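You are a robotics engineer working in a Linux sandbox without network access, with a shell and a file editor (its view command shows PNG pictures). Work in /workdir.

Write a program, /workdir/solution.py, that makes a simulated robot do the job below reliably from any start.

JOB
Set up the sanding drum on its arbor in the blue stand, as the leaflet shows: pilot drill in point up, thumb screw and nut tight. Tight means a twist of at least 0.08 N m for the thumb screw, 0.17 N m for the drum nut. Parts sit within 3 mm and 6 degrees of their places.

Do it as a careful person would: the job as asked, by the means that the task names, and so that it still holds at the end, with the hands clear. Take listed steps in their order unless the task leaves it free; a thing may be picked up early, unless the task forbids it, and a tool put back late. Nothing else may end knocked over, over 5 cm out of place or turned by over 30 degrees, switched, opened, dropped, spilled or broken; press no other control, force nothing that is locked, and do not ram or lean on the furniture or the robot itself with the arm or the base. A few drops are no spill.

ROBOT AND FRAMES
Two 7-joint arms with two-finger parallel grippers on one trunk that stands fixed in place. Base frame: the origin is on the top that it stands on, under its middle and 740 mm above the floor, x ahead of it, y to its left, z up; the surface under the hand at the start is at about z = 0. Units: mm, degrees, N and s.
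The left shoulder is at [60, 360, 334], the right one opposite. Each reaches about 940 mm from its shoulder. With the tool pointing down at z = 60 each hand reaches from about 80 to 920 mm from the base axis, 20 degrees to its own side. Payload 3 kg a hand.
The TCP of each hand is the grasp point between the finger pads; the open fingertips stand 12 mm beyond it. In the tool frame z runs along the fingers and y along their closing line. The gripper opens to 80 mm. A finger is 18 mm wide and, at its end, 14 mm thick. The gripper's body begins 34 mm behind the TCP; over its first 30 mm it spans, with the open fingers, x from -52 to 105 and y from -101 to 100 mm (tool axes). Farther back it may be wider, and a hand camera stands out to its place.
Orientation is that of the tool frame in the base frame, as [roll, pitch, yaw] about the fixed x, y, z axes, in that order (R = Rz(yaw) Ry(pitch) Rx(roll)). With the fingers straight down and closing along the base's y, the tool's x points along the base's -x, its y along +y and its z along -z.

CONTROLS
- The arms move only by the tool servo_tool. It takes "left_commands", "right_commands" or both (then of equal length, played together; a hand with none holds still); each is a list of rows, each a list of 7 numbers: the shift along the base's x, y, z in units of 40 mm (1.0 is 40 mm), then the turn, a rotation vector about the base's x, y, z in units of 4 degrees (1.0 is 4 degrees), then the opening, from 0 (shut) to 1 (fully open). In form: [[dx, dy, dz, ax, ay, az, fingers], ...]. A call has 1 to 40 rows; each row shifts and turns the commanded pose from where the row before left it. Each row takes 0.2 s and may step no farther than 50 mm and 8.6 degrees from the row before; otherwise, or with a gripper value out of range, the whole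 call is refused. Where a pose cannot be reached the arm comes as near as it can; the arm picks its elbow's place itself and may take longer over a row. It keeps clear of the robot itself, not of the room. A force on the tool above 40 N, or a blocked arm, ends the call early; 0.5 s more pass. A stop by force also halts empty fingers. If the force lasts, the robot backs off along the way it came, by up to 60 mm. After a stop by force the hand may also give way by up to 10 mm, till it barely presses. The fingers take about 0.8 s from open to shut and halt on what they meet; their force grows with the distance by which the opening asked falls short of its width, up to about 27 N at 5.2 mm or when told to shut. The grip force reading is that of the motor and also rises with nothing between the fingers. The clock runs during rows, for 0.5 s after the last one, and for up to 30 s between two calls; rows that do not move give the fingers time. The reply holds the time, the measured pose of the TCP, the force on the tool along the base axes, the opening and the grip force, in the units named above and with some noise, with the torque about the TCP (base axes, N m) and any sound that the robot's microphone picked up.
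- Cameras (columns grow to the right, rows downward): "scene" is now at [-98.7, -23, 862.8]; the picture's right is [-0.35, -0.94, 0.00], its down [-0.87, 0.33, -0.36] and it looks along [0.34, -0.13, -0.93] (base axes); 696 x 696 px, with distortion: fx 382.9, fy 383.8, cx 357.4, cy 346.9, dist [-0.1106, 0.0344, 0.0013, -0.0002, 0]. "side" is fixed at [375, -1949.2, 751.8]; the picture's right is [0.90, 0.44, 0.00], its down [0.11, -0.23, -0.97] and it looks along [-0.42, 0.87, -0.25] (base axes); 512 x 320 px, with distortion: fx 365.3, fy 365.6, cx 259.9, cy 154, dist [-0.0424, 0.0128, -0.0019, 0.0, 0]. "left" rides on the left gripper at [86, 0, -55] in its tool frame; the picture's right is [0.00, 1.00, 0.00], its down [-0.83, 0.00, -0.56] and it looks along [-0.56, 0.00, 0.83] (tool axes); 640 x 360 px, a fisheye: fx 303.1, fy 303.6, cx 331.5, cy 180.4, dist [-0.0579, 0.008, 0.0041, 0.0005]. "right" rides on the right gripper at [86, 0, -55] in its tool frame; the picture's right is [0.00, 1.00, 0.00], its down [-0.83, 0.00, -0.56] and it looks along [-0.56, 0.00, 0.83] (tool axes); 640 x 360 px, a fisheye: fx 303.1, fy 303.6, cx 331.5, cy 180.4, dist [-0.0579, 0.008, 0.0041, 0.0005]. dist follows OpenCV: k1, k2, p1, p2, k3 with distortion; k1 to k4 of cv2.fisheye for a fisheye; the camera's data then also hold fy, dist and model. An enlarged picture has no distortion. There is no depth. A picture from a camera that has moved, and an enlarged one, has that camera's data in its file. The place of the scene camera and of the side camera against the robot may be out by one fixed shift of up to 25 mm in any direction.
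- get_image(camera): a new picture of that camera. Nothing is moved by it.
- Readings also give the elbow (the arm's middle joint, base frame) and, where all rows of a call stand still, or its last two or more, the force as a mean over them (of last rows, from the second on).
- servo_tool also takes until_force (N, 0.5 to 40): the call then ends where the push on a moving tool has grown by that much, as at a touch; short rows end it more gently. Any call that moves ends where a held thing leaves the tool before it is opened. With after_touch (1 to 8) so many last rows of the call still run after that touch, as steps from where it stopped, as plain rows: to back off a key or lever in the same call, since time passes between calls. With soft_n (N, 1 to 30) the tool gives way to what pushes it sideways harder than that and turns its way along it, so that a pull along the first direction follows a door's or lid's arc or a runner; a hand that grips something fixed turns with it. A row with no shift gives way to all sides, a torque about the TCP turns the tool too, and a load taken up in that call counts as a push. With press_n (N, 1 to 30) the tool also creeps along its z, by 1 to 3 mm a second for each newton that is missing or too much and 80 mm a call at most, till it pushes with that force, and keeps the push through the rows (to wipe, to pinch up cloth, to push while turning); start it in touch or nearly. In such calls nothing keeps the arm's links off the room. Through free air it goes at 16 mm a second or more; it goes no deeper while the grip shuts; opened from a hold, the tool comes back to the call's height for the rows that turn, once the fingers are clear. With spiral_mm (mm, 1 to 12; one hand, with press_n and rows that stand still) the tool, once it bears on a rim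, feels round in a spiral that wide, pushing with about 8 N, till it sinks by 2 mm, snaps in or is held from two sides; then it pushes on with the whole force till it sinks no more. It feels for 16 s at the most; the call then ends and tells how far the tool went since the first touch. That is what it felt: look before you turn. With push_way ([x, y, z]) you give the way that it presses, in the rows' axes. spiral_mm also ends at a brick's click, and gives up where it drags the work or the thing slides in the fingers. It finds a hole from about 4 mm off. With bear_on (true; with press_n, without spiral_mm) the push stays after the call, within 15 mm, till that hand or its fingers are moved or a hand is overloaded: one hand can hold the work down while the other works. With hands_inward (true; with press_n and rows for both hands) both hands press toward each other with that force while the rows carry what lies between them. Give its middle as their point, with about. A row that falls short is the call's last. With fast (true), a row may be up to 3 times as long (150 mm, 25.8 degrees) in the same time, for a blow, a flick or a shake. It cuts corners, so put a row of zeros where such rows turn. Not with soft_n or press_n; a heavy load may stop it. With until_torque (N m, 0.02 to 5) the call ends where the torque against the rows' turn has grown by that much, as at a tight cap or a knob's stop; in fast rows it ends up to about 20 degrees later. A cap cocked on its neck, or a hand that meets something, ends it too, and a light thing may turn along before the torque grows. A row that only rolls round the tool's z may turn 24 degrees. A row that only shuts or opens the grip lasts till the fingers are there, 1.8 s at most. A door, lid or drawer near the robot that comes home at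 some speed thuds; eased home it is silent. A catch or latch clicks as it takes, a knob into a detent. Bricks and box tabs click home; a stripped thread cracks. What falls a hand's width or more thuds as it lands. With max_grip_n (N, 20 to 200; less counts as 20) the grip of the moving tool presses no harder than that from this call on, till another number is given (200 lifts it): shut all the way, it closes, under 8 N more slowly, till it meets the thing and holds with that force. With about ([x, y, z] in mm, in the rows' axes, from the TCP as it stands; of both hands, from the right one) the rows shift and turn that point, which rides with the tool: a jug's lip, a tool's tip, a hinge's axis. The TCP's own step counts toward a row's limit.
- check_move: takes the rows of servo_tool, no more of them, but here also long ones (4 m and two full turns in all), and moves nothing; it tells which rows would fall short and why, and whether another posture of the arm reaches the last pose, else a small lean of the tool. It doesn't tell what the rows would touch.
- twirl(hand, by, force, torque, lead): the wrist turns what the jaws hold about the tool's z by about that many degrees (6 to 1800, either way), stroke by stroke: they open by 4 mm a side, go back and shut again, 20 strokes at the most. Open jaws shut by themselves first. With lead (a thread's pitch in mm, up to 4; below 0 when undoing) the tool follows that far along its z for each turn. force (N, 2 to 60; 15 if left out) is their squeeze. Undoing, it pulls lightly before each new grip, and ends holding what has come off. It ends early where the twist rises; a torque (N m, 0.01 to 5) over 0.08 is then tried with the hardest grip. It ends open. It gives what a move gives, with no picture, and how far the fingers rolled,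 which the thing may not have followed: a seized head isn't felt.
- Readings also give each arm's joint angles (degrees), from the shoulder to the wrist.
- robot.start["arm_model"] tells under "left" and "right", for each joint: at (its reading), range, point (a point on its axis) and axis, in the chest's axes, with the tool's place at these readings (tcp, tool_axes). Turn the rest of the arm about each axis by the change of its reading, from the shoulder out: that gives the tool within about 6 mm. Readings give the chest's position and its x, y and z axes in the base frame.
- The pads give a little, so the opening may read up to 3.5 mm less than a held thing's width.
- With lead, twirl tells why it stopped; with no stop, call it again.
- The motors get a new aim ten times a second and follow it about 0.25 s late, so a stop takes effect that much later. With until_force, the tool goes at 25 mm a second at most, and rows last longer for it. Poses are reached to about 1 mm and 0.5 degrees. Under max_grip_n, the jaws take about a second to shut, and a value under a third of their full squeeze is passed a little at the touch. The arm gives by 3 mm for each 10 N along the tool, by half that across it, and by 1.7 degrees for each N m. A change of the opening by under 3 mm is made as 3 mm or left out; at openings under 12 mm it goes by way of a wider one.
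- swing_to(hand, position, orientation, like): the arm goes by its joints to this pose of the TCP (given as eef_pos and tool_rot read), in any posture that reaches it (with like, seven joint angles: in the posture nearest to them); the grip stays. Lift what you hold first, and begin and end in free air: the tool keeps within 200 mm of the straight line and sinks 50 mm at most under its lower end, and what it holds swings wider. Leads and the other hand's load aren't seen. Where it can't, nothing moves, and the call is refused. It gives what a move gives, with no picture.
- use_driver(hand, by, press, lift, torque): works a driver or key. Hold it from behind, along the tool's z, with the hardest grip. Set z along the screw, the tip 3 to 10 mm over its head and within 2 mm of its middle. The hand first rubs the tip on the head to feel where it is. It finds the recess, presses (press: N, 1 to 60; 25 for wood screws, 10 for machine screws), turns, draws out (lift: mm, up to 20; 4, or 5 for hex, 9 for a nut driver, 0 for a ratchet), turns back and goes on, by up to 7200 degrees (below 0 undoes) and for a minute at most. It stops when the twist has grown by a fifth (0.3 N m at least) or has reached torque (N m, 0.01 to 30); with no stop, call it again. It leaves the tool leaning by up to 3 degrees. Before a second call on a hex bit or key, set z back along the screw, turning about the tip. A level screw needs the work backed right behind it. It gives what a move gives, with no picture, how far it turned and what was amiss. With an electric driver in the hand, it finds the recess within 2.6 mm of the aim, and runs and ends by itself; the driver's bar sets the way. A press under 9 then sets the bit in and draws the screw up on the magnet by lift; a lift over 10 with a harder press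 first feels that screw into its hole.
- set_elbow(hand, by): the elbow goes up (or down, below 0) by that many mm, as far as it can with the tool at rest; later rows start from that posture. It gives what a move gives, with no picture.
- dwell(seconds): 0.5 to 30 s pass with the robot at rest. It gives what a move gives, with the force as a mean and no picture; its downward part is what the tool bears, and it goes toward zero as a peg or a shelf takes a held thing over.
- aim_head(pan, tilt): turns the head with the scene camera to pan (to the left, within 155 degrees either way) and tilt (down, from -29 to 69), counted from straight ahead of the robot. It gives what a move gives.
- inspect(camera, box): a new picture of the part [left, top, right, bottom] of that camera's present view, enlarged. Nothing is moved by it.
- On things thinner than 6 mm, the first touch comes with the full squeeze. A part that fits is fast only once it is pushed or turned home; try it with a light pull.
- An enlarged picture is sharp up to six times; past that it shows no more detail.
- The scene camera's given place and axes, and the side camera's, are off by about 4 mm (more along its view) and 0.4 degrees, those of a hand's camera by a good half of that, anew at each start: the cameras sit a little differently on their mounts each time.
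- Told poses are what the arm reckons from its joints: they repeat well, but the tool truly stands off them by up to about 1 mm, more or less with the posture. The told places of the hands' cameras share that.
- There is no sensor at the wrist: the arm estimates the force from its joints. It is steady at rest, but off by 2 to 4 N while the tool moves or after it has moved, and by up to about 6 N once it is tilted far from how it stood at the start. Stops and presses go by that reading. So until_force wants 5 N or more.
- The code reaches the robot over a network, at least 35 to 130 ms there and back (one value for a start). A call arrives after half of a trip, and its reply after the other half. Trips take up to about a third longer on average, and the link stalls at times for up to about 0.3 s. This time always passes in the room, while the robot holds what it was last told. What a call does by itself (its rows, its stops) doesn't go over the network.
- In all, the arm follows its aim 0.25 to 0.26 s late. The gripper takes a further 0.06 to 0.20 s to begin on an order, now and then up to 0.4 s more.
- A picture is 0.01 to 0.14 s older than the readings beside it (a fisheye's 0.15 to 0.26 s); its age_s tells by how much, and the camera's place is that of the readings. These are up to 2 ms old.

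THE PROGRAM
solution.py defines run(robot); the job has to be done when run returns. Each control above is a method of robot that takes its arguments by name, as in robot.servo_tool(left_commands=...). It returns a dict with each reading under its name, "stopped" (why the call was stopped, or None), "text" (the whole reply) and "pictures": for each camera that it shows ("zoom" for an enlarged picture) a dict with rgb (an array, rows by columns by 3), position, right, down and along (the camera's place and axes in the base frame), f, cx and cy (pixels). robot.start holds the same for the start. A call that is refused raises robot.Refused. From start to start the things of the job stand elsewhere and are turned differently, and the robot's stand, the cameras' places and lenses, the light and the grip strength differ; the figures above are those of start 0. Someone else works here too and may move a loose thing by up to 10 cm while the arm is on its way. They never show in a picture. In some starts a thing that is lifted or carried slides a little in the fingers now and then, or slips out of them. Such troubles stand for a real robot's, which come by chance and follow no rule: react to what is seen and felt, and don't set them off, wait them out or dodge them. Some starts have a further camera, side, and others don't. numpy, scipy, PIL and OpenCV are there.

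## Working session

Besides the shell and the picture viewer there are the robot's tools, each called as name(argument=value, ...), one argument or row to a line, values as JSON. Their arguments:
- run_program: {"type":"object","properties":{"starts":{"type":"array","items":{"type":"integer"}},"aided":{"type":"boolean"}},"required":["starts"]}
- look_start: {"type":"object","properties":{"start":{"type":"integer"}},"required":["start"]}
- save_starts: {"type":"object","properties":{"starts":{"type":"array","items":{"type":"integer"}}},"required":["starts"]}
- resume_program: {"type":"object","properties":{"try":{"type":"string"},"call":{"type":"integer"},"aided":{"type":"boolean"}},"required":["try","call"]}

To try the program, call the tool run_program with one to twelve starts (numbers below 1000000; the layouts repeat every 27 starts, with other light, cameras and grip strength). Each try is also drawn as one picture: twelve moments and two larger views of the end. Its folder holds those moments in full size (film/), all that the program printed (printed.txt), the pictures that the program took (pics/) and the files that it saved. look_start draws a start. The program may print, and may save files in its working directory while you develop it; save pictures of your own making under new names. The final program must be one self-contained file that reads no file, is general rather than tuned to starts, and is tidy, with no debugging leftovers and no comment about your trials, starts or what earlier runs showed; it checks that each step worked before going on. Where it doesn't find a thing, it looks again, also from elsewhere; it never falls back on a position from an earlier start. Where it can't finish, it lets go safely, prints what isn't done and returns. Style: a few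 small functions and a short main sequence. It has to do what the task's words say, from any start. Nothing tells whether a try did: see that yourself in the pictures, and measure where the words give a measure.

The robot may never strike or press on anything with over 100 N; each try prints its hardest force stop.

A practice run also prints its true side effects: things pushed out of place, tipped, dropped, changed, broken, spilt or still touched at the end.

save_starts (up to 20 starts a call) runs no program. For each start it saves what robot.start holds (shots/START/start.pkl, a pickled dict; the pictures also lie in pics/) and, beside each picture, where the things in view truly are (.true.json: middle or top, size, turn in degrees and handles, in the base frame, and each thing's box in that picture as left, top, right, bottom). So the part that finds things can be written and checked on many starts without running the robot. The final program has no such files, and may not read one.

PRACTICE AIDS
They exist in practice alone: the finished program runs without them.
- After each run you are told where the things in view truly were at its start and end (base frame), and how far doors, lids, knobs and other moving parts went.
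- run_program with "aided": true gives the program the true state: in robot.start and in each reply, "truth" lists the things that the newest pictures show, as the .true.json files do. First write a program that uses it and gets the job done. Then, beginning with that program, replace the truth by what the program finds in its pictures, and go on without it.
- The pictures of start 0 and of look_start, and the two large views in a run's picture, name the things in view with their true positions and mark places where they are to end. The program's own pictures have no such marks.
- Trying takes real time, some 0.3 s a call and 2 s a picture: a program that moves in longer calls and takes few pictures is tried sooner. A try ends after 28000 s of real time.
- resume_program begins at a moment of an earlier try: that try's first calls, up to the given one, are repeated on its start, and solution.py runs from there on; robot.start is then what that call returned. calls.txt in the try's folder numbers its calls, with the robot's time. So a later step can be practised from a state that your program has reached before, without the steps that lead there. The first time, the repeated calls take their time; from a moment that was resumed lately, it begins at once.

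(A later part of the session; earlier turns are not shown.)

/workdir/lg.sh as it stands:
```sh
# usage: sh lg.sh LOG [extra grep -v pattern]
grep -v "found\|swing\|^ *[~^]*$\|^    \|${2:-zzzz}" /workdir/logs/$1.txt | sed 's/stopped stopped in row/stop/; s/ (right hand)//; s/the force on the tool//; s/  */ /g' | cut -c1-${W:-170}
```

```bash
cd /workdir && cat src/f_steps.py
```

```text
# ---------------------------------------------------------------- the job

# The leaflet's steps: each part, and its height over the arbor's lower end.
STEPS = [(ARBOR, 0), (DRILL, 34), (SCREW, 42), (WIDE_WASHER, 58.5), (RING, 61.5), (RING, 73.5), (RING, 85.5), (SLEEVE, 61.5),
         (BRASS_WASHER, 97.5), (NUT, 100.5)]
ARBOR_SEAT, HOLE_HEIGHT, DRILL_POINT = 55, 42, 144
TIGHT = {SCREW: 0.08, NUT: 0.17}
STROKE = {SCREW: 40, NUT: 80}


def side_hole(arbor, yaw=0):
    return Thing(SIDE_HOLE, arbor.at(HOLE_HEIGHT), arbor.R @ turn(Z, yaw) @ turn(Y, 90))


def hole_contrast(hole, view):
    """How much brighter the lower half of the ring round the hole is than both the hole and the hub."""
    if not view.shows(hole.at(13), 60) or abs(wrap(bearing(hole.R[:, 2]) - bearing(view.origin - hole.p))) > 52:
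        return np.nan
    angle = np.radians(np.arange(-100, 101, 5))
    arcs = [np.c_[r * np.cos(a), r * np.sin(a), np.sqrt(out ** 2 - (r * np.sin(a)) ** 2)]
            for r, a, out in ((4.1, angle, 13.6), (1.2, angle, 13), (7, 0.7 * angle, 13))]
    points = np.array(arcs)[:, None] + np.outer([-0.7, 0.2, 1.1], X)[:, None]
    u, v = np.moveaxis(view.pixels(hole.p + points @ hole.R.T).round().astype(int), -1, 0)
    ring, core, hub = colours(view.rgb[v, u])[..., 0]
    return np.minimum(ring - [core, hub], 0.45).mean(-1).min(0).max()


def turn_to_hole(bench, arbor, side=None):
    """Looks round the arbor for its side hole and turns its x axis there, or else to a side that could not be seen."""
    views, yaws, contrast = [], np.arange(0, 360, 2), np.full(180, np.nan)
    while len(views) < 5 and not (contrast > 0.2).any():
        views.append(bench.view(arbor.at(HOLE_HEIGHT), 28, views, apart=75, slope=35, side=None if views else side))
        seen = fit(arbor, views[-1:], [0.7, 0.7, 0, 0, 0, 0])
        contrast = np.fmax(contrast, [hole_contrast(side_hole(seen, yaw), views[-1]) for yaw in yaws])
        log('hole', np.nanmax(contrast), wrap(yaws[np.nanargmax(contrast)] + bearing(arbor.R[:, 0])), np.isnan(contrast).sum() * 2, seen)
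    likely = np.maximum(np.nan_to_num(contrast, nan=0.07), 0) ** 3
    arbor.R = arbor.spun(yaws[gaussian_filter1d(likely, 4, mode="wrap").argmax()]).R


def goal_of(bench, shape, seat):
    """Where a part belongs, what holds it there, and how far along its axis it is clear of that."""
    if shape is ARBOR:
        return Thing(ARBOR, bench.stand.at(ARBOR_SEAT), bench.stand.R), bench.stand, 36
    spindle = Thing(SPINDLE, bench.mounted[0].p, bench.stand.R)
    if shape is SCREW:
        return Thing(SCREW, side_hole(spindle).at(3), side_hole(spindle).R), side_hole(spindle), 18
    return Thing(shape, spindle.at(seat)), spindle, 86 if shape is DRILL else DRILL_POINT + 4 - seat


def deepest(held, goal, holder):
    """How far over its goal the fingers have to leave a part, so that they stay clear of the stand and the drill's point."""
    if held.shape in (ARBOR, DRILL, SCREW):
        return 2.5 if held.shape is SCREW else -1.5
    upright = -held.R[2, 2]
    return max(holder.at(DRILL_POINT)[2] - (33 - 3 * np.sqrt(max(1 - upright ** 2, 0)) + held.p[2]) / upright - goal.p[2], 0)


def plan(bench, thing, goal):
    """The best hold for taking the thing to its goal, and its cost."""
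    if thing.shape is ARBOR:
        return plan_grip(bench, thing, goal, np.where(YAWS % 60, np.inf, 8 * (YAWS > 0)))
    return plan_grip(bench, thing, goal, stroke=STROKE.get(thing.shape, 0))


def clear_the_stand(bench):
    """Sets aside the parts that would be hard to get at with the arbor and the drill in the stand."""
    for thing in [thing for thing in bench.loose if thing.shape not in (ARBOR, *IN_BLOCK)]:
        later = bench.imagine(without=[other for other in bench.loose if other is not thing])
        later.mounted = [Thing(DRUM, bench.stand.at(ARBOR_SEAT))]
        cost = plan(later, thing, Thing(thing.shape, bench.stand.at(160)))[1]
        if cost > 13 and cost > 5 + plan_grip(bench, thing, Thing(thing.shape, free_spot(bench)))[1] and thing in bench.loose:
            set_aside(bench, uncover(bench, thing))


def covers(bench, thing):
    return [other for other in bench.loose if other.at(other.shape.height)[2] > thing.at(thing.shape.height)[2] - 3
            and other is not thing and norm((other.p - thing.p)[:2]) < other.shape.radius + thing.shape.radius - 4]


def uncover(bench, thing):
    for cover in covers(bench, thing):
        set_aside(bench, cover)
    return thing


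def choose(bench, shape):
    """The loose part of this shape that lies freest; where none was found, it may be under one that lies high."""
    if bench.all(shape):
        return uncover(bench, min(bench.all(shape), key=lambda one: len(covers(bench, one)) - one.match))
    bench.decoys = []
    for thing in [thing for thing in bench.loose if thing.shape.height < 5 < thing.p[2]]:
        set_aside(bench, thing)
    raise Failed(f"no {shape.name} was found")


def make_room(bench, thing, goal):
    """Sets aside the part that keeps the hand from the thing or its goal, or else the thing itself, for a better hold."""
    others = [other for other in bench.loose if other is not thing and other.shape not in IN_BLOCK]
    for other in sorted(others, key=lambda one: min(norm(one.p - thing.p), norm(one.p - goal.p))):
        if plan(bench.imagine(without=[other]), thing, goal)[0]:
            return set_aside(bench, other)
    set_aside(bench, max(others, key=lambda one: one.shape.height) if thing.shape in IN_BLOCK else thing)


def fetch(bench, goal):
    """Picks up the part that belongs at the goal, and returns the goal turned to suit the hand."""
    for _ in range(3):
        thing = choose(bench, goal.shape)
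        if thing.p[2] < 40:
            examine(bench, thing)
            if goal.shape is ARBOR:
                turn_to_hole(bench, thing)
        held, _ = plan(bench, thing, goal)
        if held:
            pick(bench, thing, held)
            risks = place_risks(bench, bench.hand.held, goal, STROKE.get(goal.shape, 0))
            risks = np.minimum(risks, 99) + (np.where(YAWS % 60, np.inf, 8 * (YAWS > 0)) if goal.shape is ARBOR else 0)
            log('place risks', risks.min(), YAWS[risks.argmin()], (risks < 99).sum())
            if risks.min() < 99:
                return goal.spun(YAWS[risks.argmin()])
            put_down(bench)
        else:
            make_room(bench, thing, goal)
    raise Failed(f"there is no room to take the {goal.shape.name} to its place")


def aim(bench, goal, holder, height):
    """Lines the held thing up so high over its goal, going by a last look at it and at the holder; returns the true goal."""
    hand = bench.hand
    p, R = tool_for(hand.held, goal, height + 8)
    bench.go(p - 25 * unit(R[:, 0] * [1, 1, 0]) * goal.R[2, 2], R)
    check_hold(hand)
    seen = fit(holder, [hand.look(holder.at(holder.shape.height), 12 + holder.shape.radius)], [1.2, 1.2, 0, 0, 0, 0], holder.R)
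    log('holder', seen, seen.p - holder.p)
    if seen.match > 0.18:
        goal = goal.moved(seen.p - holder.p)
    hand.settle(*tool_for(hand.held, goal, height))
    return goal


def put_in(bench, goal, holder, clear):
    """Slides the held part to its goal, with a new aim each time it catches; returns the true goal."""
    hand, shape = bench.hand, goal.shape
    twists = [sign * angle for angle in range(5, 31, 5) for sign in (1, -1) if shape is ARBOR]
    for _ in range(3):
        aimed = aim(bench, goal, holder, clear)
        if slide_in(hand, aimed, deepest(hand.held, aimed, holder), {ARBOR: 4, DRILL: 5, SCREW: 4, NUT: 9}.get(shape, 8), twists):
            return aimed
        hand.feel_to(hand.p + (clear - gap_to(hand, aimed)) * aimed.R[:, 2])
    raise Failed(f"the {shape.name} does not go into its place")


def take_again(bench, caught, goal, holder):
    """Takes hold of a part that is on its way into place, and pushes it on; returns the goal turned to suit the hand."""
    bare = bench.imagine(without=bench.mounted)
    bare.stand = None
    height = max((caught.p - goal.p) @ goal.R[:, 2], deepest(held_at(goal.shape, 0, 0), goal, holder))
    thing = Thing(goal.shape, goal.at(height), goal.R @ turn(Z, bearing(caught.R[:, 0] @ goal.R)), caught.match)
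    held, _ = plan_grip(bare, thing, thing, np.where(YAWS, np.inf, 0), STROKE.get(goal.shape, 0))
    if not held:
        raise Failed(f"the {goal.shape.name} cannot be gripped again")
    take_hold(bench, thing, held)
    goal = Thing(goal.shape, goal.p, (bench.hand.R @ bench.hand.held.R))
    slide_in(bench.hand, goal, deepest(bench.hand.held, goal, holder), 9)
    return goal


def screw_home(bench, goal, lowest):
    """Turns the held thing clockwise, stroke by stroke and pushing lightly, until its twist measures tight."""
    hand, shape, height = bench.hand, goal.shape, gap_to(bench.hand, goal)
    free = place_risks(bench, hand.held, goal) < 9
    back, forth = (10 * sign * max(np.argmin([*np.roll(free, -(sign < 0))[::sign][:10], False]) - 1, 3) for sign in (1, -1))

    def arc(first, last, height):
        angles = np.linspace(first, last, int(abs(last - first) / 7.5) + 2)
        return [tool_for(hand.held, goal.spun(angle), height) for angle in angles]
    bench.follow(arc(0, back, height))
    start, hits = back, 0
    for stroke in range(70):
        end = forth + 10 * (stroke % 4 if shape is NUT else 0)
        poses = arc(start, end, height)
        ease = [tool_for(hand.held, goal.spun(end + angle), height) for angle in (4, 2.5, 1.5, 0.7, 0)]
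        bench.follow([0, *arc(start, end + 7, height - 1.5), *ease], start=poses[0], rest=0, max_grip_n=40)
        loaded, width = hand.torque, hand.width
        hand.grip(opening_for(shape) - 3)
        twist = (loaded - hand.torque) @ goal.R[:, 2]
        log('stroke', stroke, start, end, 'twist', twist, width, hand.held.moved(hand.p, hand.R).p - goal.p)
        hits = hits + 1 if twist > TIGHT[shape] else 0
        if hits > 2 or hits and shape is NUT and width > HOLDS[NUT][0] + 0.3:
            return
        start = end + max((back - end) // 60, 1) * 60 if shape is NUT else back
        height = max(height - 0.5, lowest)
        bench.follow(arc(end, start, height), start=poses[-1], rest=0)
    raise Failed(f"the {shape.name} does not get tight")


def look_for(bench, goal, clear):
    """Looks from two sides for the part at its goal or on its way there; None if it is not there."""
    shape, axis = goal.shape, goal.R[:, 2]
    if shape is DRILL:
        thing, heights = Thing(DRILL_END, goal.p), np.zeros(1)
    else:
        thing, heights = goal, np.arange(-14 if shape is RING else -4, clear, 0.5)
    middle = thing.at(min(heights.mean(), 15) + thing.shape.outside[:, 1].mean())
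    views = bench.views(middle, 18 + thing.shape.size, slope=35)
    tries = []
    for one in [thing.spun(angle) for angle in (range(0, 60, 10) if shape is NUT else [0])]:
        rating = sum(agreement(one, view, 0.4, 1)[0](np.pad(np.outer(heights, axis), [(0, 0), (0, 3)])) for view in views)
        tries.append((rating.max(), one.moved(heights[rating.argmax()] * axis)))
    seen = fit(max(tries, key=lambda one: one[0])[1], views, [0.7, 0.7, 0.7 * (shape is not DRILL), 0.7, 0.7, 3 * (shape is NUT)], goal.R)
    log('confirm', seen, (seen.p - goal.p) @ goal.R)
    if seen.match > 0.15 and (seen.p - goal.p) @ axis > -2:
        return seen


def faces_right(bench, arbor):
    """Whether the seated arbor's side hole faces the hand that is to turn the thumb screw; if not, it counts as loose again."""
    bench.loose = [thing for thing in bench.loose if thing.shape is not ARBOR] + [arbor]
    turn_to_hole(bench, arbor, side=bench.stand.R[:, 0])
    turned = 60 * round(bearing(arbor.R[:, 0] @ bench.stand.R) / 60)
    arbor.R = bench.stand.R @ turn(Z, turned)
    return turned == 0


def mount(bench, shape, seat):
    """One step of the leaflet, checked by looking, and tried anew after each mishap."""
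    (place, holder, clear), placed, turned_tight = goal_of(bench, shape, seat), None, False
    bench.tried = []
    for _ in range(6):
        try:
            goal = take_again(bench, placed, place, holder) if placed else put_in(bench, fetch(bench, place), holder, clear)
            if shape in TIGHT:
                screw_home(bench, goal, deepest(bench.hand.held, goal, holder))
                turned_tight = True
            let_go(bench)
        except Failed as failure:
            print("Trying again:", failure)
            back_off(bench)
        placed = look_for(bench, place, clear)
        if not placed:
            bench.survey()
        elif (placed.p - place.p) @ place.R[:, 2] < 2 and (turned_tight or shape not in TIGHT):
            if shape is not ARBOR or faces_right(bench, placed):
                bench.loose = [thing for thing in bench.loose if thing is not placed]
                return bench.mounted.append(placed)
            placed = None
    raise Failed(f"the {shape.name} could not be mounted")


def centre_arbor(bench):
    """Tightening the nut leaves the arbor at one end of its play in the socket; this turns it back to the middle."""
    place, holder, _ = goal_of(bench, *STEPS[-1])
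    goal = take_again(bench, bench.mounted[-1], place, holder)
    bench.follow([tool_for(bench.hand.held, goal.spun(angle), gap_to(bench.hand, goal)) for angle in (1, 2, 3, 4)])
    let_go(bench)


def park_left(robot):
    """Takes the left hand out of the right one's way."""
    p, R = pose_in(robot.start, "left")
    robot.servo_tool(left_commands=rows_through([(p, R), *line((p, R), (np.array([400.0, 330, 400]), R))], FULL_OPENING))
    swing(robot, "left", np.array([130.0, 800, 400]), down(80), [-80, -10, 0, 125, 0, 65, 0])


def run(robot):
    park_left(robot)
    bench = Bench(Hand(robot))
    try:
        bench.hand.move(np.array([400, bench.hand.p[1], 380]))
        bench.survey()
        try:
            clear_the_stand(bench)
        except Failed as failure:
            print("Trying again:", failure)
            back_off(bench)
            bench.survey()
        for shape, seat in STEPS:
            mount(bench, shape, seat)
        centre_arbor(bench)
        print("The sanding drum is set up.")
    except Failed as failure:
        back_off(bench)
        print(f"Stopped: {failure}. Not done:", ", ".join(shape.name for shape, _ in STEPS[len(bench.mounted):]))
    with suppress(Failed):
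        bench.go(bench.overhead(np.array([400, -450, 0])), down(0))
```

```bash
cd /workdir && cat harness.py summ.py vw.py off.py kin.py; ls runs/036_start0; W=150 sh lg.sh c1_0 | head -150
```

```text
"dev only: runs sol.py with logging to /workdir/logs/<id>.txt and views to .pkl"
import sys,time,pickle,os,traceback,glob,importlib.util
import numpy as np,cv2
np.set_printoptions(precision=2,suppress=True,linewidth=250)
def layout(robot):
    for f in glob.glob('/workdir/shots/*/start.pkl'):
        d=pickle.load(open(f,'rb'))
        if np.abs(np.array(d['right_eef_pos'])-robot.start['right_eef_pos']).max()<3 and np.abs(np.array(d['left_eef_pos'])-robot.start['left_eef_pos']).max()<3:
            return int(f.split('/')[-2])
    return 'x%d'%robot.start['right_eef_pos'][0]
def load(path):
    spec=importlib.util.spec_from_file_location('sol',path); sol=importlib.util.module_from_spec(spec); sys.modules['sol']=sol; spec.loader.exec_module(sol); return sol
def drive(robot,sol,tag,main=None):
    os.makedirs('/workdir/logs',exist_ok=True)
    base=f'/workdir/logs/{tag}_{layout(robot)}'
    while os.path.exists(base+'.txt'): base+='b'
    out=open(base+'.txt','w',buffering=1); pk=open(base+'.pkl','wb'); S=dict(t=0,n=0,truth=[],calls=0,reply=None); t0=time.time()
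    class R:
        def __getattr__(s,k):
            f=getattr(robot,k)
            if k in('start','Refused'): return f
            def g(**kw):
                S['calls']+=1; r=f(**kw)
                if r.get('truth'): S['truth']=r['truth']
                return r
            return g
    def fmt(x):
        if isinstance(x,sol.Thing):
            c=x.at(x.shape.height/2); s=f"<{x.shape.name.split()[-1]} {x.p.round(1)} t{x.tilt:.1f} m{x.match:.2f}"
            T=[t for t in S['truth'] if t['name']==x.shape.name or x.shape.name in('spindle','side hole') and t['name']=='sanding arbor']
            if x.shape.name=='pilot drill': c=x.at(55)
            if x.shape.name=='side hole': c=x.p+[0,0,13]
            if T:
                t=min(T,key=lambda t:np.linalg.norm(c-t['centre'])); s+=f" err{(c-t['centre']).round(1)} T(t{t['tilt']} y{t['yaw']:.0f})"
            return s+'>'
        if isinstance(x,(float,np.floating)): return f'{x:.2f}'
        if isinstance(x,(list,tuple)): return '['+' '.join(fmt(y) for y in x)+']'
        return str(x)
    def log(*a):
        if a[0]=='reply': S['t']=a[1]['t']; S['reply']=a[1]; return
        if a[0]=='view':
            v=a[1]; v.n=S['n']; S['n']+=1
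            pickle.dump(('view',dict(v.__dict__,rgb=cv2.imencode('.jpg',v.rgb[...,::-1],[1,97])[1],truth=S['truth'],p=S['reply']['right_eef_pos'])),pk); pk.flush(); return
        if a[0] in('stopped','short','slid'): a=a+('F',np.array(S['reply']['right_wrist_force']),'M',np.array(S['reply']['right_ft_torque']))
        if a[0]=='short' and len(a)>6: a=a+(S['reply']['right_joint angles'],)
        out.write(f"{S['t']:.0f}s c{S['calls']} v{S['n']-1} "+' '.join(fmt(x) for x in a)+'\n')
        th=[(x.shape.name,x.p,x.R) for x in a if isinstance(x,sol.Thing)]
        if th: pickle.dump(('things',a[0],S['n']-1,th),pk); pk.flush()
    checkpoint(sol,S,base); sol.log=log; sol.print=lambda *a:(log('PRINT',*a),print(*a))
    try: (main or sol.run)(R())
    except BaseException: out.write(traceback.format_exc()); print(traceback.format_exc()[-300:])
    log('END real',round(time.time()-t0),'cpu',round(time.process_time())); print(base)
def checkpoint(sol,S,base):
    "wrap the steps so that the bench is pickled before each"
    def wrap(name):
        f=getattr(sol,name)
        def g(bench,*a,**k):
            r,bench.hand.robot,l,bench.lanes=bench.hand.robot,None,bench.lanes,None
            pickle.dump(bench,open(f"{base}_c{S['calls']}.state",'wb')); bench.hand.robot,bench.lanes=r,l
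            sol.log('STEP',name,*[getattr(x,'name',x) for x in a if not callable(x)]); return f(bench,*a,**k)
        setattr(sol,name,g)
    for n in ('mount','clear_the_stand'): wrap(n)
def restore(robot,sol,path):
    class U(pickle.Unpickler):
        pass
    bench=pickle.load(open(path,'rb')); bench.hand.robot=robot
    shapes={s.name:s for s in vars(sol).values() if isinstance(s,sol.Shape)}
    for t in bench.loose+bench.mounted+bench.decoys+[bench.stand]: t.shape=sol.DRILL if t in bench.loose and t.shape.name=='pilot drill' else shapes[t.shape.name]
    bench.lanes=sol.cycle([(320,-675),(390,-585),(360,-625)]); bench.hand.origin=None
    bench.hand.note(robot.dwell(seconds=0.5)); return bench
"python3 summ.py TAG: one short block per log"
import sys,glob,re
for f in sorted(glob.glob(f'/workdir/logs/{sys.argv[1]}_*.txt'),key=lambda f:(len(f),f)):
    L=open(f).read().split('\n'); out=[]; step='-'
    for i,l in enumerate(L):
        w=l.split()
        if len(w)<4: continue
        if w[3]=='STEP': step=''.join(x[:3] for x in w[5:] if not x[0].isdigit()) or 'clr'
        if w[3]=='PRINT' and 'set up' not in l: out.append(f"{w[0]} {w[1]} {w[2]} [{step}] "+re.sub(r'stopped in |\(right hand\)|the force on the tool|Trying again: |\(the readings.*|\(hand on.*','',' '.join(w[4:]))[:90])
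        if w[3]=='put': out.append(f"{w[0]} [{step}] put down {w[5][1:]}")
        if l.startswith('Traceback'): out.append('CRASH '+' | '.join(x.strip() for x in L[i:] if x.startswith('  File') or x[:1].isalpha())[-260:])
    n=sum(' stroke ' in l for l in L)
    print(f.split('/')[-1][:-4],'DONE' if any('set up' in l for l in L) else 'NOT DONE',[l for l in L if l][-1][:60] if 'END' not in L[-2] else L[-2].split()[0],f"strokes {n} spirals {sum('twisted None' in l for l in L)} refused {sum('REFUSED' in l for l in L)}")
    for o in out[:int(sys.argv[2]) if len(sys.argv)>2 else 8]: print('    ',o)
# python3 vw.py LOG cols width n n n... : views with the things logged at them
from off import *
V,T=logged(sys.argv[1]); ims=[]; ns=[]
for a in sys.argv[4:]:
    ns+=range(int(a.split('-')[0]),int(a.split('-')[-1])+1)
for n in ns:
    th=[t for k,m,ts in T for t in ts if m==n or (m==n+1 and k in('examined','confirm'))]
    ims.append(draw(V[n],th))
mont(ims,'v/a.png',int(sys.argv[2]),int(sys.argv[3]),labels=[str(n) for n in ns])
"dev only: load recorded views"
import sys; sys.path.insert(0,'/workdir'); sys.path.insert(0,'/workdir/src')
import pickle,cv2,numpy as np,importlib,time
from mont import mont
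import devlog
np.set_printoptions(precision=2,suppress=True,linewidth=200)
def build():
    import glob
    src='\n\n'.join(open(f).read().rstrip('\n')+'\n' for f in sorted(glob.glob('/workdir/src/[a-z]_*.py')))
    open('/workdir/sol.py','w').write(src)
if __name__=='__main__' or sys.argv[0].endswith('.py') and 'robot_link' not in sys.argv[0]: build()
from sol import *
def mk(d):
    a=d['told_axes']
    v=View(dict(f=d['f'],cx=d['middle'][0],cy=d['middle'][1],position=d['told_origin'],right=a[:,0],down=a[:,1],along=a[:,2],rgb=cv2.imdecode(d['rgb'],1)),d['tool'],np.zeros(6))
    for k in ('name','P','p','tag'):
        if k in d: setattr(v,k,d[k])
    return v
def load(s,pre='d1'):
    D=pickle.load(open(f'/workdir/data/{pre}_{s}.pkl','rb'))
    for k in ('survey','cal','close'):
        if k in D: D[k]=[mk(d) for d in D[k]]
    D['T']=devlog.things(s); return D
STARTS=[1,3,4,6,8,10,11,14,15]
def bgr(v): return np.ascontiguousarray(v.rgb[...,::-1])
def draw(v,things,size=None,zoom=1,gamma=0.8):
    im=(255*(bgr(v)/255.)**gamma).astype(np.uint8)
    if zoom!=1: im=cv2.resize(im,None,fx=zoom,fy=zoom,interpolation=cv2.INTER_CUBIC)
    for t in things:
        P,_=t.shape.outline((v.origin-t.p)@t.R)
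        for u in (v.pixels(t.p+P@t.R.T)+.5)*zoom-.5: cv2.circle(im,(int(round(u[0]*16)),int(round(u[1]*16))),16,(0,255,0),-1,cv2.LINE_AA,4)
    if size:
        t=things[0]; u=v.pixels(t.at(t.shape.height*.7))*zoom; im=cv2.getRectSubPix(im,(size,size),(float(u[0]),float(u[1])))
    return im
def tr(D,name): return [np.array(t['centre'],float) for t in D['T'] if t['name']==name]
def calib(D,verbose=False):
    S=tr(D,'pilot drill')[0]*[1,1,0]+[50,-195,0]
    for v in D['cal']: v.correct(np.zeros(6))
    ts=[fit(Thing(STAND,S,turn(Z,-90)),[v],[3,3,3,0,0,2]) for v in D['cal']]
    m,p=camera_mount(D['cal'],ts); res=[]
    for v,t in zip(D['cal'],ts):
        q=(t.at(85)-v.origin)@v.axes; v.correct(m); e=v.origin+v.axes@q-p-85*Z; s=unit(p+85*Z-v.origin)
        res.append((e@s,norm(e-(e@s)*s),t.match))
    for k in ('survey','close'):
        for v in D.get(k,[]): v.correct(m)
    D['mount']=m; D['stand']=p; res=np.array(res)
    if verbose: print(D['s'],m,(p-S)[:2],'range',res[:,0],'lat',res[:,1].max().round(2),'m',res[:,2].min().round(2))
SHAPES={s.name:s for s in globals().values() if isinstance(s,Shape)}
def logged(name):
    V={}; T=[]
    with open(f'/workdir/logs/{name}.pkl','rb') as f:
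        while True:
            try: r=pickle.load(f)
            except Exception: break
            if r[0]=='view':
                d=r[1]; v=View.__new__(View); v.__dict__.update(d); v.rgb=np.ascontiguousarray(cv2.imdecode(d['rgb'],1)[...,::-1]); v.fields={}; V[d['n']]=v
            else: T.append((r[1],r[2],[Thing(SHAPES[n],p,R) for n,p,R in r[3]]))
    return V,T
import numpy as np
from scipy.spatial.transform import Rotation as Ro
def skew(a): return np.array([[0,-a[2],a[1]],[a[2],0,-a[0]],[-a[1],a[0],0]])
class Arm:
    def __init__(s,start,h):
        m=start['arm_model'][h]; c=np.array(start['chest position']); s.h=h
        s.at=np.array(m['at']); s.lim=np.array(m['range']); s.pt=np.array(m['point'])+c
        s.ax=np.array(m['axis']); s.ax/=np.linalg.norm(s.ax,axis=1)[:,None]
        s.tcp=np.array(m['tcp'])+c; s.R=Ro.from_matrix(np.array(m['tool_axes']).T).as_matrix()
        s.K=np.array([skew(a) for a in s.ax]); s.K2=s.K@s.K
    def fk(s,q):
        q=np.atleast_2d(q); n=len(q); t=np.radians(q-s.at)
        R=np.tile(np.eye(3),(n,1,1)); p=np.zeros((n,3)); P=[];A=[]
        for j in range(7):
            P.append(R@s.pt[j]+p); A.append(R@s.ax[j])
            Rj=np.eye(3)+np.sin(t[:,j,None,None])*s.K[j]+(1-np.cos(t[:,j,None,None]))*s.K2[j]
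            R=R@Rj; p=P[-1]-R@s.pt[j]
        return R@s.tcp+p,R@s.R,np.stack(P,1),np.stack(A,1)
    def ik(s,p,R,q,it=60,margin=3):
        q=np.array(q,float)
        for i in range(it):
            pe,Re,P,A=s.fk(q)
            e=np.hstack([(p-pe)/300,Ro.from_matrix(R@Re.transpose(0,2,1)).as_rotvec()])
            J=np.concatenate([np.cross(A,pe[:,None]-P)/300,A],2).transpose(0,2,1)
            for k in range(2):
                dq=(J.transpose(0,2,1)@np.linalg.solve(J@J.transpose(0,2,1)+1e-3*np.eye(6),e[...,None]))[...,0]
                stuck=((q<=s.lim[:,0]+margin)&(dq<0))|((q>=s.lim[:,1]-margin)&(dq>0))
                J=J*~stuck[:,None,:]
            dq=np.degrees(dq); dq/=np.maximum(1,np.abs(dq).max(1,keepdims=True)/25)
            q=np.clip(q+dq,s.lim[:,0]+margin,s.lim[:,1]-margin)
        return q,np.linalg.norm(e,axis=1)<0.003
calls.txt
film
film.png
pics
printed.txt
solution.py
46s c39 v17 stands [0.53 0.57 0.42 0.41 0.62 0.62] -91.55
46s c39 v17 stand <stand [ 354.6 -134.7 0. ] t0.0 m0.00> [-1.4 -0.37 -0.56 0.18 -0.03 0.01]
46s c39 v17 STEP clear_the_stand
46s c39 v17 plan wide washer inf None
46s c39 v17 plan wide washer inf None
46s c39 v17 plan brass washer 0.19 0.00
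46s c39 v17 plan drum nut 0.80 0.00
46s c39 v17 plan sanding sleeve 11.66 45.00
46s c39 v17 plan rubber ring 7.88 30.00
46s c39 v17 plan rubber ring inf None
46s c39 v17 plan rubber ring inf None
46s c39 v17 plan rubber ring 2.73 10.00
46s c39 v17 STEP mount sanding arbor 0
82s c43 v19 examined <arbor [302.6 -88.8 -0. ] t0.1 m0.55 err[-0.4 0.1 -0. ] T(t0 y-177)>
86s c45 v20 hole 0.11 -72.00 256 <arbor [302.1 -88.7 0. ] t0.0 m0.34 err[-0.9 0.3 0. ] T(t0 y-177)>
91s c47 v21 hole 0.41 -178.00 152 <arbor [302.9 -89.5 0. ] t0.0 m0.33 err[-0.1 -0.5 0. ] T(t0 y-177)>
91s c47 v21 plan sanding arbor 0.04 0.00
93s c49 v22 last look <arbor [302.4 -89.3 0. ] t0.0 m0.55 err[-0.6 -0.3 0. ] T(t0 y-177)> 1.00 [-0.24 -0.3 0. ]
101s c54 v22 short -0.50 F [0.7 0.3 0.8] M [-0.04 0.12 -0.07]
103s c55 v22 gripped 15.50 [ 0.1 0. 101.6]
103s c56 v23 in hand <arbor [302.6 -89.1 0. ] t0.0 m0.49 err[-0.4 -0.1 -0. ] T(t0 y-177)> [-0.22 0.03 0. ] [ 0.05 0.01 -0. ] far 0.50 bias [-0.98 -0. 
105s c57 v23 place risks 0.00 0 4
112s c61 v24 in hand <arbor [ 345.6 -110. 99.7] t0.2 m0.47 err[-0.3 -0.1 0.7] T(t0 y-91)> [-1.06 0.18 -0.28] [-0.06 -0.18 -0. ] far 0.48 bias [-0.98 -
112s c62 v25 holder <stand [ 354.2 -134.5 0. ] t0.0 m0.42> [-0.36 0.13 0. ]
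121s c67 v25 slid 1.78 F [-0.2 -0.3 3.9] M [-0.1 0.08 0.06]
129s c73 v27 confirm <arbor [ 354.7 -133.9 54.3] t0.0 m0.57 err[-0.3 1.1 -0.7] T(t0 y-91)> [-0.76 0.04 -0.69]
134s c75 v28 hole 0.45 -89.93 256 <arbor [ 355.2 -134.6 54.3] t0.0 m0.37 err[ 0.2 0.4 -0.7] T(t0 y-91)>
134s c75 v28 STEP mount pilot drill 34
144s c81 v30 examined <drill [323.4 34.6 5.6] t1.3 m0.05 err[ 19.4 -24.8 1.6] T(t0 y90)>
144s c81 v30 PRINT Trying again: the pilot drill is not where it was seen
154s c87 v32 confirm <drill [ 358.2 -136.4 88.3] t1.0 m0.07 err[ 52.6 -195.8 84.3] T(t0 y90)> [ 3.58 -2.52 0.02]
196s c109 v46 examined <drill [322.6 -0.6 16.6] t1.0 m0.13 err[ 17. -60. 12.6] T(t0 y90)>
196s c109 v46 PRINT Trying again: the pilot drill is not where it was seen
207s c115 v48 confirm <drill [ 358.5 -136.1 88.3] t1.1 m0.07 err[ 52.7 -195.4 84.3] T(t0 y90)> [ 3.81 -2.15 0.02]
248s c137 v62 examined <drill [306.6 68. 11. ] t0.6 m0.30 err[2. 7.5 7. ] T(t0 y90)>
248s c137 v62 plan pilot drill 0.00 0.00
251s c139 v63 last look <drill [306.6 67.5 11. ] t0.6 m0.17 err[1.9 7. 7. ] T(t0 y90)> 0.56 [-0.06 -0.51 -0. ]
259s c144 v63 short 0.38 F [0.3 0.3 1.6] M [-0.04 0.08 0.08]
260s c145 v63 gripped 5.70 [-0.52 0. 91.23]
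262s c146 v63 place risks 0.00 0 29
270s c150 v64 holder <spindle [ 354. -135. 54.3] t0.0 m0.52 err[-1. 0. -0.7] T(t0 y-91)> [-0.69 -1.08 0. ]
280s c155 v64 stop 22: changed by as much as [ 354.9 -133.5 186.9] F [ 0.1 -0.1 2. ] M [-0.05 0.06 -0.01]
280s c155 v64 slid 8.88 F [ 0.1 -0.1 2. ] M [-0.05 0.06 -0.01]
298s c156 v64 twisted None 7.56
307s c161 v65 holder <spindle [ 353.8 -135. 54.3] t0.0 m0.52 err[-1.2 0. -0.7] T(t0 y-90)> [-0.9 -1.06 0. ]
317s c166 v65 stop 22: changed by as much as [ 354.7 -133.2 185.6] F [ 0.6 -0.9 1.5] M [0.02 0.05 0.12]
317s c166 v65 slid 7.56 F [ 0.6 -0.9 1.5] M [0.02 0.05 0.12]
334s c167 v65 twisted None 6.46
344s c172 v66 holder <spindle [ 354.2 -135. 54.3] t0.0 m0.53 err[-0.8 -0. -0.7] T(t0 y-88)> [-0.51 -1.11 0. ]
347s c174 v66 stop 3: changed by as much as [ 354.3 -133. 260.4] F [-0.3 0.8 2.3] M [-0.11 0.05 -0.02]
347s c174 v66 slid 82.37 F [-0.3 0.8 2.3] M [-0.11 0.05 -0.02]
364s c175 v66 twisted None 81.47
366s c176 v66 PRINT Trying again: the pilot drill does not go into its place
383s c185 v66 stop 4: changed by as much as [307.8 68.2 130.2] F [0.7 0. 1.3] M [0.04 0.16 0.05]
383s c185 v66 slid 30.94 F [0.7 0. 1.3] M [0.04 0.16 0.05]
400s c186 v66 twisted None 29.65
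404s c188 v66 put down <drill [306.6 67.5 11. ] t0.6 m0.17 err[-63.1 -1. 38. ] T(t104 y84)>
409s c192 v68 confirm <drill [ 358.7 -135.9 88.3] t1.0 m0.07 err[ -12.3 -203.6 115.3] T(t104 y84)> [ 4.02 -2.02 0.02]
450s c214 v82 examined <drill [327. 19. 1.3] t2.8 m0.14 err[-42.1 -51.5 28.2] T(t104 y84)>
450s c214 v82 PRINT Trying again: the pilot drill is not where it was seen
460s c220 v84 confirm <drill [ 359.3 -136. 88.4] t1.6 m0.06 err[ -12.2 -203.5 115.3] T(t104 y84)> [ 4.62 -2.06 0.04]
502s c242 v98 examined <drill [320.2 3.4 6.2] t3.3 m0.17 err[-46.6 -64.6 33.1] T(t104 y84)>
502s c242 v98 PRINT Trying again: the pilot drill is not where it was seen
514s c248 v100 confirm <drill [ 356.4 -134.3 88.3] t1.4 m0.15 err[ -14.7 -201.6 115.3] T(t104 y84)> [ 1.74 -0.4 0.03]
514s c248 v100 STEP mount thumb screw 42
526s c254 v102 examined <screw [304.5 9.4 21.8] t0.7 m0.54 err[-0.4 -0.5 -0.2] T(t0 y90)>
526s c254 v102 plan thumb screw 19.08 45.00
534s c258 v103 last look <screw [305. 10.1 21.8] t0.7 m0.76 err[ 0.1 0.2 -0.2] T(t0 y90)> 1.41 [ 0.54 0.7 -0.01]
538s c260 v103 short 0.19 F [ 0. -1. 1.] M [-0.02 -0.02 0.09]
539s c261 v103 gripped 16.70 [-19.47 0. 22.3 ]
539s c262 v104 in hand <screw [305.7 9.8 21.8] t1.3 m0.64 err[ 0.5 0. -0.3] T(t1 y90)> [ 0.52 -0.4 0.52] [ 0.05 1.31 -0. ] far 0.65 bias [-1.67 -0.01 
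541s c263 v104 place risks 2.54 350 2
549s c267 v105 in hand <screw [ 353.1 -164.4 97. ] t93.2 m0.54 err[ 0.3 -2.4 -0.7] T(t91 y-2)> [ 0.72 0.46 -1.57] [ 0.01 -3.71 0. ] far 0.54 bias [-1.
549s c268 v106 holder <hole [ 357. -134. 95.6] t90.0 m0.21 err[ 2. 1. -1.4] T(t0 y-86)> [ 2.29 -0.08 -0.76]
556s c273 v106 stop 5: changed by as much as [ 357.3 -172.7 98.8] F [-1. 0.2 2.6] M [-0.09 -0.12 -0.18]
556s c273 v106 slid 5.38 F [-1. 0.2 2.6] M [-0.09 -0.12 -0.18]
561s c274 v106 stop 4: it sank and bears again, or is held from two [ 355.2 -171.1 99.6] F [ 0.1 -0.2 0.7] M [-0.13 -0.03 -0.18]
561s c274 v106 twisted None 3.85
568s c277 v106 stroke 0 30 -30 twist 0.00 16.90 [-0.45 -5.83 1.2 ]
576s c280 v106 stroke 1 30 -30 twist 0.01 16.90 [-0.5 -5.82 0.94]
584s c283 v106 stroke 2 30 -30 twist 0.04 16.90 [ 0.04 -5.02 1.06]
592s c286 v106 stroke 3 30 -30 twist -0.05 16.90 [-1.08 -4.53 0.76]
600s c289 v106 stroke 4 30 -30 twist 0.02 16.90 [-0.62 -4.03 1.16]
608s c292 v106 stroke 5 30 -30 twist 0.02 16.90 [-0.89 -3.32 0.83]
615s c295 v106 stroke 6 30 -30 twist -0.00 16.80 [-1.01 -2.83 0.93]
623s c298 v106 stroke 7 30 -30 twist 0.06 16.90 [-0.7 -2.52 0.96]
631s c301 v106 stroke 8 30 -30 twist 0.06 16.90 [-0.4 -2.42 1.13]
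639s c304 v106 stroke 9 30 -30 twist 0.01 16.80 [-0.75 -2.03 1.46]
647s c307 v106 stroke 10 30 -30 twist -0.14 16.90 [-0.87 -2.02 1.56]
655s c310 v106 stroke 11 30 -30 twist 0.01 16.90 [-0.71 -2.13 1.3 ]
663s c313 v106 stroke 12 30 -30 twist -0.00 16.80 [-1.15 -2.03 1.66]
670s c316 v106 stroke 13 30 -30 twist 0.04 16.90 [-1.73 -2.02 1.7 ]
678s c319 v106 stroke 14 30 -30 twist 0.15 16.90 [-1.15 -1.92 2.43]
686s c322 v106 stroke 15 30 -30 twist 0.05 16.70 [-1.58 -2.03 1.8 ]
694s c325 v106 stroke 16 30 -30 twist 0.02 16.90 [-0.88 -1.72 2.53]
702s c328 v106 stroke 17 30 -30 twist 0.04 16.90 [-2.08 -1.53 1.8 ]
709s c331 v106 stroke 18 30 -30 twist 0.12 16.90 [-1.43 -2.12 2.26]
717s c334 v106 stroke 19 30 -30 twist 0.15 16.70 [-2.17 -2.02 2.73]
725s c337 v106 stroke 20 30 -30 twist 0.27 16.70 [-2.02 -1.91 2.56]
735s c343 v108 confirm <screw [ 353.6 -137.9 96.2] t90.0 m0.60 err[-1. 0.2 -0.8] T(t90 y-6)> [ 0.07 -0.93 0.98]
735s c343 v108 STEP mount wide washer 58.50
742s c347 v110 examined <washer [394.1 78.7 -0.2] t0.8 m0.49 err[ 0.1 -0.2 -0.7] T(t0 y88)>
742s c347 v110 plan wide washer 3.92 0.00
746s c349 v111 last look <washer [394.7 78.8 0. ] t0.0 m0.46 err[ 0.7 -0.2 -0.5] T(t0 y88)> 0.96 [0.48 0.07 0. ]
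754s c354 v111 stop 8: changed by as much as [394.6 79. 11.9] F [0.1 1.3 0.8] M [-0.04 -0.07 0.04]
754s c354 v111 short -0.49 F [0.1 1.3 0.8] M [-0.04 -0.07 0.04]
756s c356 v111 gripped 45.50 [ 0.06 0. 12.7 ]
756s c357 v112 in hand <washer [394.6 79.6 0. ] t0.2 m0.42 err[ 0.6 0.6 -0.5] T(t0 y88)> [ 0.16 -1. -0. ] [ 0.07 -0.15 -0. ] far 0.42 bias [-1.11 -0.0
758s c358 v112 place risks 0.00 130 29
760s c360 v112 REFUSED [375.1 53.5 294.8] [ 376.97 -145.74 295. ] [34.02 0 0 140 0.08 70 64.16]
762s c362 v112 REFUSED [376.1 -46.4 324.8] [ 376.97 -145.74 295. ] [34.02 0 0 140 0.08 70 64.16]
764s c364 v112 REFUSED [375.9 -95.8 325.3] [ 376.97 -145.74 295. ] [34.02 0 0 140 0.08 70 64.16]
765s c366 v112 REFUSED [ 376.8 -120.4 325. ] [ 376.97 -145.74 295. ] [34.02 0 0 140 0.08 70 64.16]
766s c368 v112 REFUSED [ 377.3 -133.4 324.8] [ 376.97 -145.74 295. ] [34.02 0 0 140 0.08 70 64.16]
767s c369 v112 PRINT Trying again: the arm finds no way to its aim
773s c372 v112 REFUSED [ 377. -139.5 295. ] [220. -43.03 295. ] [63.17 0 0 140 0.09 70 33.30]
775s c374 v112 REFUSED [298. -91.8 325.5] [220. -43.03 295. ] [63.17 0 0 140 0.09 70 33.30]
776s c376 v112 REFUSED [258.8 -67.5 325.2] [220. -43.03 295. ] [63.17 0 0 140 0.09 70 33.30]
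778s c378 v112 REFUSED [239.7 -54.8 324.6] [220. -43.03 295. ] [63.17 0 0 140 0.09 70 33.30]
779s c380 v112 REFUSED [229.7 -49.4 324.7] [220. -43.03 295. ] [63.17 0 0 140 0.09 70 33.30]
791s c387 v114 confirm <washer [ 354.7 -132.3 161.9] t1.6 m0.09 err[129.6 -86.3 161.4] T(t0 y88)> [-0.01 1.6 49.13]
831s c409 v128 examined <washer [224.8 -45.4 0.2] t0.6 m0.73 err[-0.2 0.6 -0.3] T(t0 y88)>
831s c409 v128 plan wide washer 1.80 0.00
837s c411 v129 last look <washer [225.1 -45.4 0. ] t0.0 m0.66 err[ 0.1 0.6 -0.5] T(t0 y88)> 0.92 [ 0.37 -0.08 0. ]
844s c416 v129 stop 6: changed by as much as [225.2 -45.3 12.9] F [-0.3 0.2 0.8] M [ 0.04 -0.1 0. ]
844s c416 v129 short 0.50 F [-0.3 0.2 0.8] M [ 0.04 -0.1 0. ]
847s c418 v129 gripped 45.40 [ 0.12 0. 13.6 ]
847s c419 v130 in hand <washer [224.9 -45.5 0. ] t0.1 m0.60 err[-0.1 0.5 -0.5] T(t0 y88)> [0.11 0.31 0. ] [-0.09 -0.09 -0. ] far 0.60 bias [-0.52 -0. 
849s c420 v130 place risks 0.00 0 29
855s c424 v131 in hand <washer [ 359.4 -109.4 210.5] t0.1 m0.66 err[ 0.4 0.6 -1. ] T(t0 y88)> [ 0.01 0.12 -0.14] [-0.08 0.07 0. ] far 0.66 bias [-0.52
855s c425 v132 holder <spindle [ 354.6 -134.2 54.3] t0.0 m0.38 err[-0.4 0.8 -0.7] T(t0 y-96)> [-0.02 -0.3 0. ]
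864s c430 v132 stop 12: changed by as much as [ 355.7 -133.9 176.2] F [ 0.6 0.3 -1.2] M [-0.08 0.13 -0.14]
864s c430 v132 slid 10.88 F [ 0.6 0.3 -1.2] M [-0.08 0.13 -0.14]
872s c431 v132 stop 4: it sank and bears again, or is held from two [ 356.5 -135.9 131.1] F [-2.3 2.2 0.3] M [-0.11 -0.03 -0.04]
872s c431 v132 twisted None -34.22
881s c437 v134 confirm <washer [ 355. -134.5 113.2] t0.4 m0.52 err[-0. 0.5 -1.3] T(t0 y89)> [ 0.33 -0.61 0.42]
881s c437 v134 STEP mount rubber ring 61.50
887s c441 v136 examined <ring [ 439.8 -320.1 -0. ] t0.3 m0.40 err[-0.2 -0. -0. ] T(t0 y-71)>
887s c441 v136 plan rubber ring 0.03 0.00
890s c443 v137 last look <ring [ 439.9 -320.6 0. ] t0.0 m0.32 err[-0.1 -0.6 -0. ] T(t0 y-71)> 0.81 [ 0.04 -0.51 0. ]
898s c448 v137 short 0.70 F [0. 0. 0.4] M [0.06 0.06 0.13]
901s c450 v137 gripped 34.40 [-0.62 0. 15.4 ]
901s c451 v138 in hand <ring [ 438.9 -321.1 -0. ] t0.2 m0.21 err[-1.1 -1.1 -0. ] T(t0 y-70)> [ 0.98 0.14 -0. ] [ 0.01 -0.21 0. ] far 0.23 bias [-3.12 
904s c452 v138 place risks 0.00 0 29
909s c456 v139 in hand <ring [ 370.5 -115.4 210.7] t0.1 m0.24 err[-0.5 -0.4 -0.3] T(t0 y-70)> [-0.23 0.17 0.31] [-0.12 -0.08 0. ] far 0.29 bias [-3.12
909s c457 v140 holder <spindle [ 354.8 -134.4 54.3] t0.0 m0.42 err[-0.2 0.6 -0.7] T(t0 y-90)> [ 0.16 -0.5 0. ]
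918s c462 v140 stop 13: changed by as much as [ 354.8 -133.7 178.2] F [-0.3 -0.3 0.8] M [-0.03 -0.05 0. ]
918s c462 v140 slid 12.86 F [-0.3 -0.3 0.8] M [-0.03 -0.05 0. ]
926s c463 v140 stop 4: it sank and bears again, or is held from two [ 357.9 -135. 176.4] F [-3. 0.9 1. ] M [-0.11 -0.03 -0.13]
927s c464 v140 stop 3: changed by as much as [ 357.9 -134.9 176.3] F [-0.4 -0.1 0.6] M [-0.03 0.03 -0.12]
```

```bash
cd /workdir && W=130 sh lg.sh c1_0 'stroke\|last look\|place risks\|gripped\|short' | sed -n '100,175p'; grep -n "swing" runs/036_start0/calls.txt | sed -n '30,45p' | cut -c1-260
```

```text
909s c456 v139 in hand <ring [ 370.5 -115.4 210.7] t0.1 m0.24 err[-0.5 -0.4 -0.3] T(t0 y-70)> [-0.23 0.17 0.31] [-0.12 -0.08 0. ] 
909s c457 v140 holder <spindle [ 354.8 -134.4 54.3] t0.0 m0.42 err[-0.2 0.6 -0.7] T(t0 y-90)> [ 0.16 -0.5 0. ]
918s c462 v140 stop 13: changed by as much as [ 354.8 -133.7 178.2] F [-0.3 -0.3 0.8] M [-0.03 -0.05 0. ]
918s c462 v140 slid 12.86 F [-0.3 -0.3 0.8] M [-0.03 -0.05 0. ]
926s c463 v140 stop 4: it sank and bears again, or is held from two [ 357.9 -135. 176.4] F [-3. 0.9 1. ] M [-0.11 -0.03 -0.13]
927s c464 v140 stop 3: changed by as much as [ 357.9 -134.9 176.3] F [-0.4 -0.1 0.6] M [-0.03 0.03 -0.12]
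927s c464 v140 twisted None 10.96
934s c469 v141 in hand <ring [ 367.2 -119. 212.1] t5.9 m0.19 err[-4.2 -5.5 0.1] T(t6 y-70)> [ 5.52 0.14 -1.19] [ 0.05 -6.02 -0. ] 
934s c470 v142 holder <spindle [ 352.8 -130.7 54.3] t0.0 m0.03 err[-115.2 -71.7 91.3] T(t77 y-56)> [-1.83 3.16 0. ]
944s c475 v142 slid 0.95 F [-0.8 1.1 -0.4] M [-0.12 -0.06 0.12]
953s c481 v144 confirm <ring [ 355.5 -133.7 161.3] t2.3 m0.06 err[-93.7 -16.8 161.3] T(t180 y80)> [ 0.81 0.21 45.45]
989s c505 v158 examined <ring [ 295.3 -217.9 -0.1] t0.6 m0.52 err[-0.6 0.1 -0.1] T(t0 y103)>
989s c505 v158 plan rubber ring 13.72 40.00
1010s c516 v160 in hand <ring [ 295.2 -218.4 -0. ] t0.8 m0.24 err[-0.9 -0.3 -0. ] T(t0 y103)> [-0.3 -0.29 -0.25] [-0. -0.79 -0. ] 
1016s c521 v161 in hand <ring [ 366.3 -156.1 209.4] t0.2 m0.31 err[-0.7 -0.1 -0.6] T(t1 y103)> [-0.19 -0.28 0.37] [ 0.06 -0.01 -0.
1016s c522 v162 holder <spindle [ 353.5 -133.8 54.3] t0.0 m0.15 err[-114.5 -74.8 91.3] T(t77 y-56)> [-1.2 0.13 0. ]
1026s c527 v162 slid -0.80 F [-0.8 0.9 -0.2] M [-0.01 0.04 0.02]
1041s c535 v164 confirm <ring [ 356. -135.3 162.3] t2.0 m0.06 err[-94.2 -18.2 162.3] T(t180 y79)> [ 1.33 -1.42 46.53]
1080s c557 v178 examined <ring [ 266.4 -366.5 -0.9] t0.6 m0.44 err[-0.5 0.5 -0.9] T(t0 y-67)>
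1080s c557 v178 plan rubber ring 9.17 30.00
1095s c566 v180 in hand <ring [ 266.4 -366.8 -0. ] t0.0 m0.21 err[-0.6 -0.8 -0. ] T(t0 y-66)> [-0.2 0.14 -0.12] [ 0.04 -0.02 -0. ]
1103s c571 v181 in hand <ring [ 380.2 -134.1 210.1] t1.0 m0.27 err[ 0.1 -0.1 0.1] T(t0 y-67)> [-0.39 0.17 -0.06] [ 0.04 -0.93 -0. 
1103s c572 v182 holder <spindle [ 350.6 -134. 54.3] t0.0 m0.06 err[-117.4 -75. 91.3] T(t77 y-56)> [-4.07 -0.12 0. ]
1113s c577 v182 slid -0.19 F [-0.1 0.6 -0.2] M [-0.13 0.13 0.19]
1124s c583 v184 confirm <ring [ 355.5 -134.6 161.3] t0.6 m0.05 err[-94.5 -17.6 161.3] T(t180 y79)> [ 0.85 -0.7 45.49]
1160s c605 v198 examined <ring [ 467. -204.2 -0.2] t1.0 m0.33 err[-1. -0.1 -0.2] T(t0 y-95)>
1160s c605 v198 plan rubber ring 21.35 45.00
1172s c608 v198 stop 9: passed its limit at 40 [ 466.6 -205.4 58.8] F [-1.8 -0.2 1. ] M [-0.1 -0.17 -0.25]
1172s c608 v198 PRINT Trying again: stopped in row 9: passed its limit at 40 N (the readings are from after the stop); the command
1189s c616 v200 confirm <ring [ 352.9 -133.7 161.8] t2.8 m0.05 err[-97.4 -16.6 161.8] T(t180 y79)> [-1.77 0.23 45.97]
1224s c638 v214 examined <ring [ 467. -204.2 -0.2] t0.8 m0.38 err[-1. -0.2 -0.2] T(t0 y-95)>
1224s c638 v214 plan rubber ring 23.73 40.00
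1235s c641 v214 stop 8: passed its limit at 40 [ 467.3 -205.9 69.1] F [-0.5 0.5 -0.1] M [-0.06 -0.11 -0.16]
1235s c641 v214 PRINT Trying again: stopped in row 8: passed its limit at 40 N (the readings are from after the stop); the command
1252s c649 v216 confirm <ring [ 355.4 -134.1 161.7] t2.1 m0.06 err[-94.9 -17.1 161.7] T(t180 y79)> [ 0.7 -0.2 45.92]
1292s c673 v230 examined <ring [ 448.9 -116.6 0. ] t1.1 m0.38 err[-1. 0.3 0. ] T(t180 y79)>
1292s c673 v230 plan rubber ring inf None
1292s c673 v230 plan rubber ring inf None
1292s c673 v230 plan rubber ring inf None
1292s c673 v230 plan rubber ring inf None
1292s c673 v230 plan rubber ring inf None
1292s c673 v230 plan rubber ring inf None
1310s c679 v232 examined <ring [ 449.1 -116.7 -0.3] t0.9 m0.38 err[-0.8 0.3 -0.3] T(t180 y79)>
1310s c679 v232 plan rubber ring inf None
1323s c685 v234 confirm <ring [ 355.1 -134.7 161.6] t1.9 m0.06 err[-95.1 -17.6 161.6] T(t180 y79)> [ 0.41 -0.82 45.82]
1357s c705 v246 PRINT Stopped: the rubber ring could not be mounted. Not done: rubber ring, rubber ring, rubber ring, sanding slee
1362s c706 v246 END real 2091 cpu 276
```

```bash
cd /workdir && python3 vw.py c1_0 4 400 29 30 45 46 61 62 63 64 && grep found logs/c1_0.txt | grep drill
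```

```text
46s c39 v17 found <drill [326.2  34.7   1.5] t0.5 m0.36 err[ 21.6 -24.9  -2.5] T(t0 y90)>
169s c105 v44 found <drill [322.6  10.    8.4] t2.7 m0.35 err[ 17.  -52.5   4.3] T(t0 y90)>
221s c133 v60 found <drill [301.6  73.8  11.4] t0.5 m0.34 err[-3.  14.1  7.4] T(t0 y90)>
423s c210 v80 found <drill [326.8  18.1   1.2] t0.4 m0.37 err[-42.9 -50.1  28.2] T(t104 y84)>
475s c238 v96 found <drill [322.2  11.3   5.9] t3.2 m0.39 err[-48.4 -59.7  32.8] T(t104 y84)>
```

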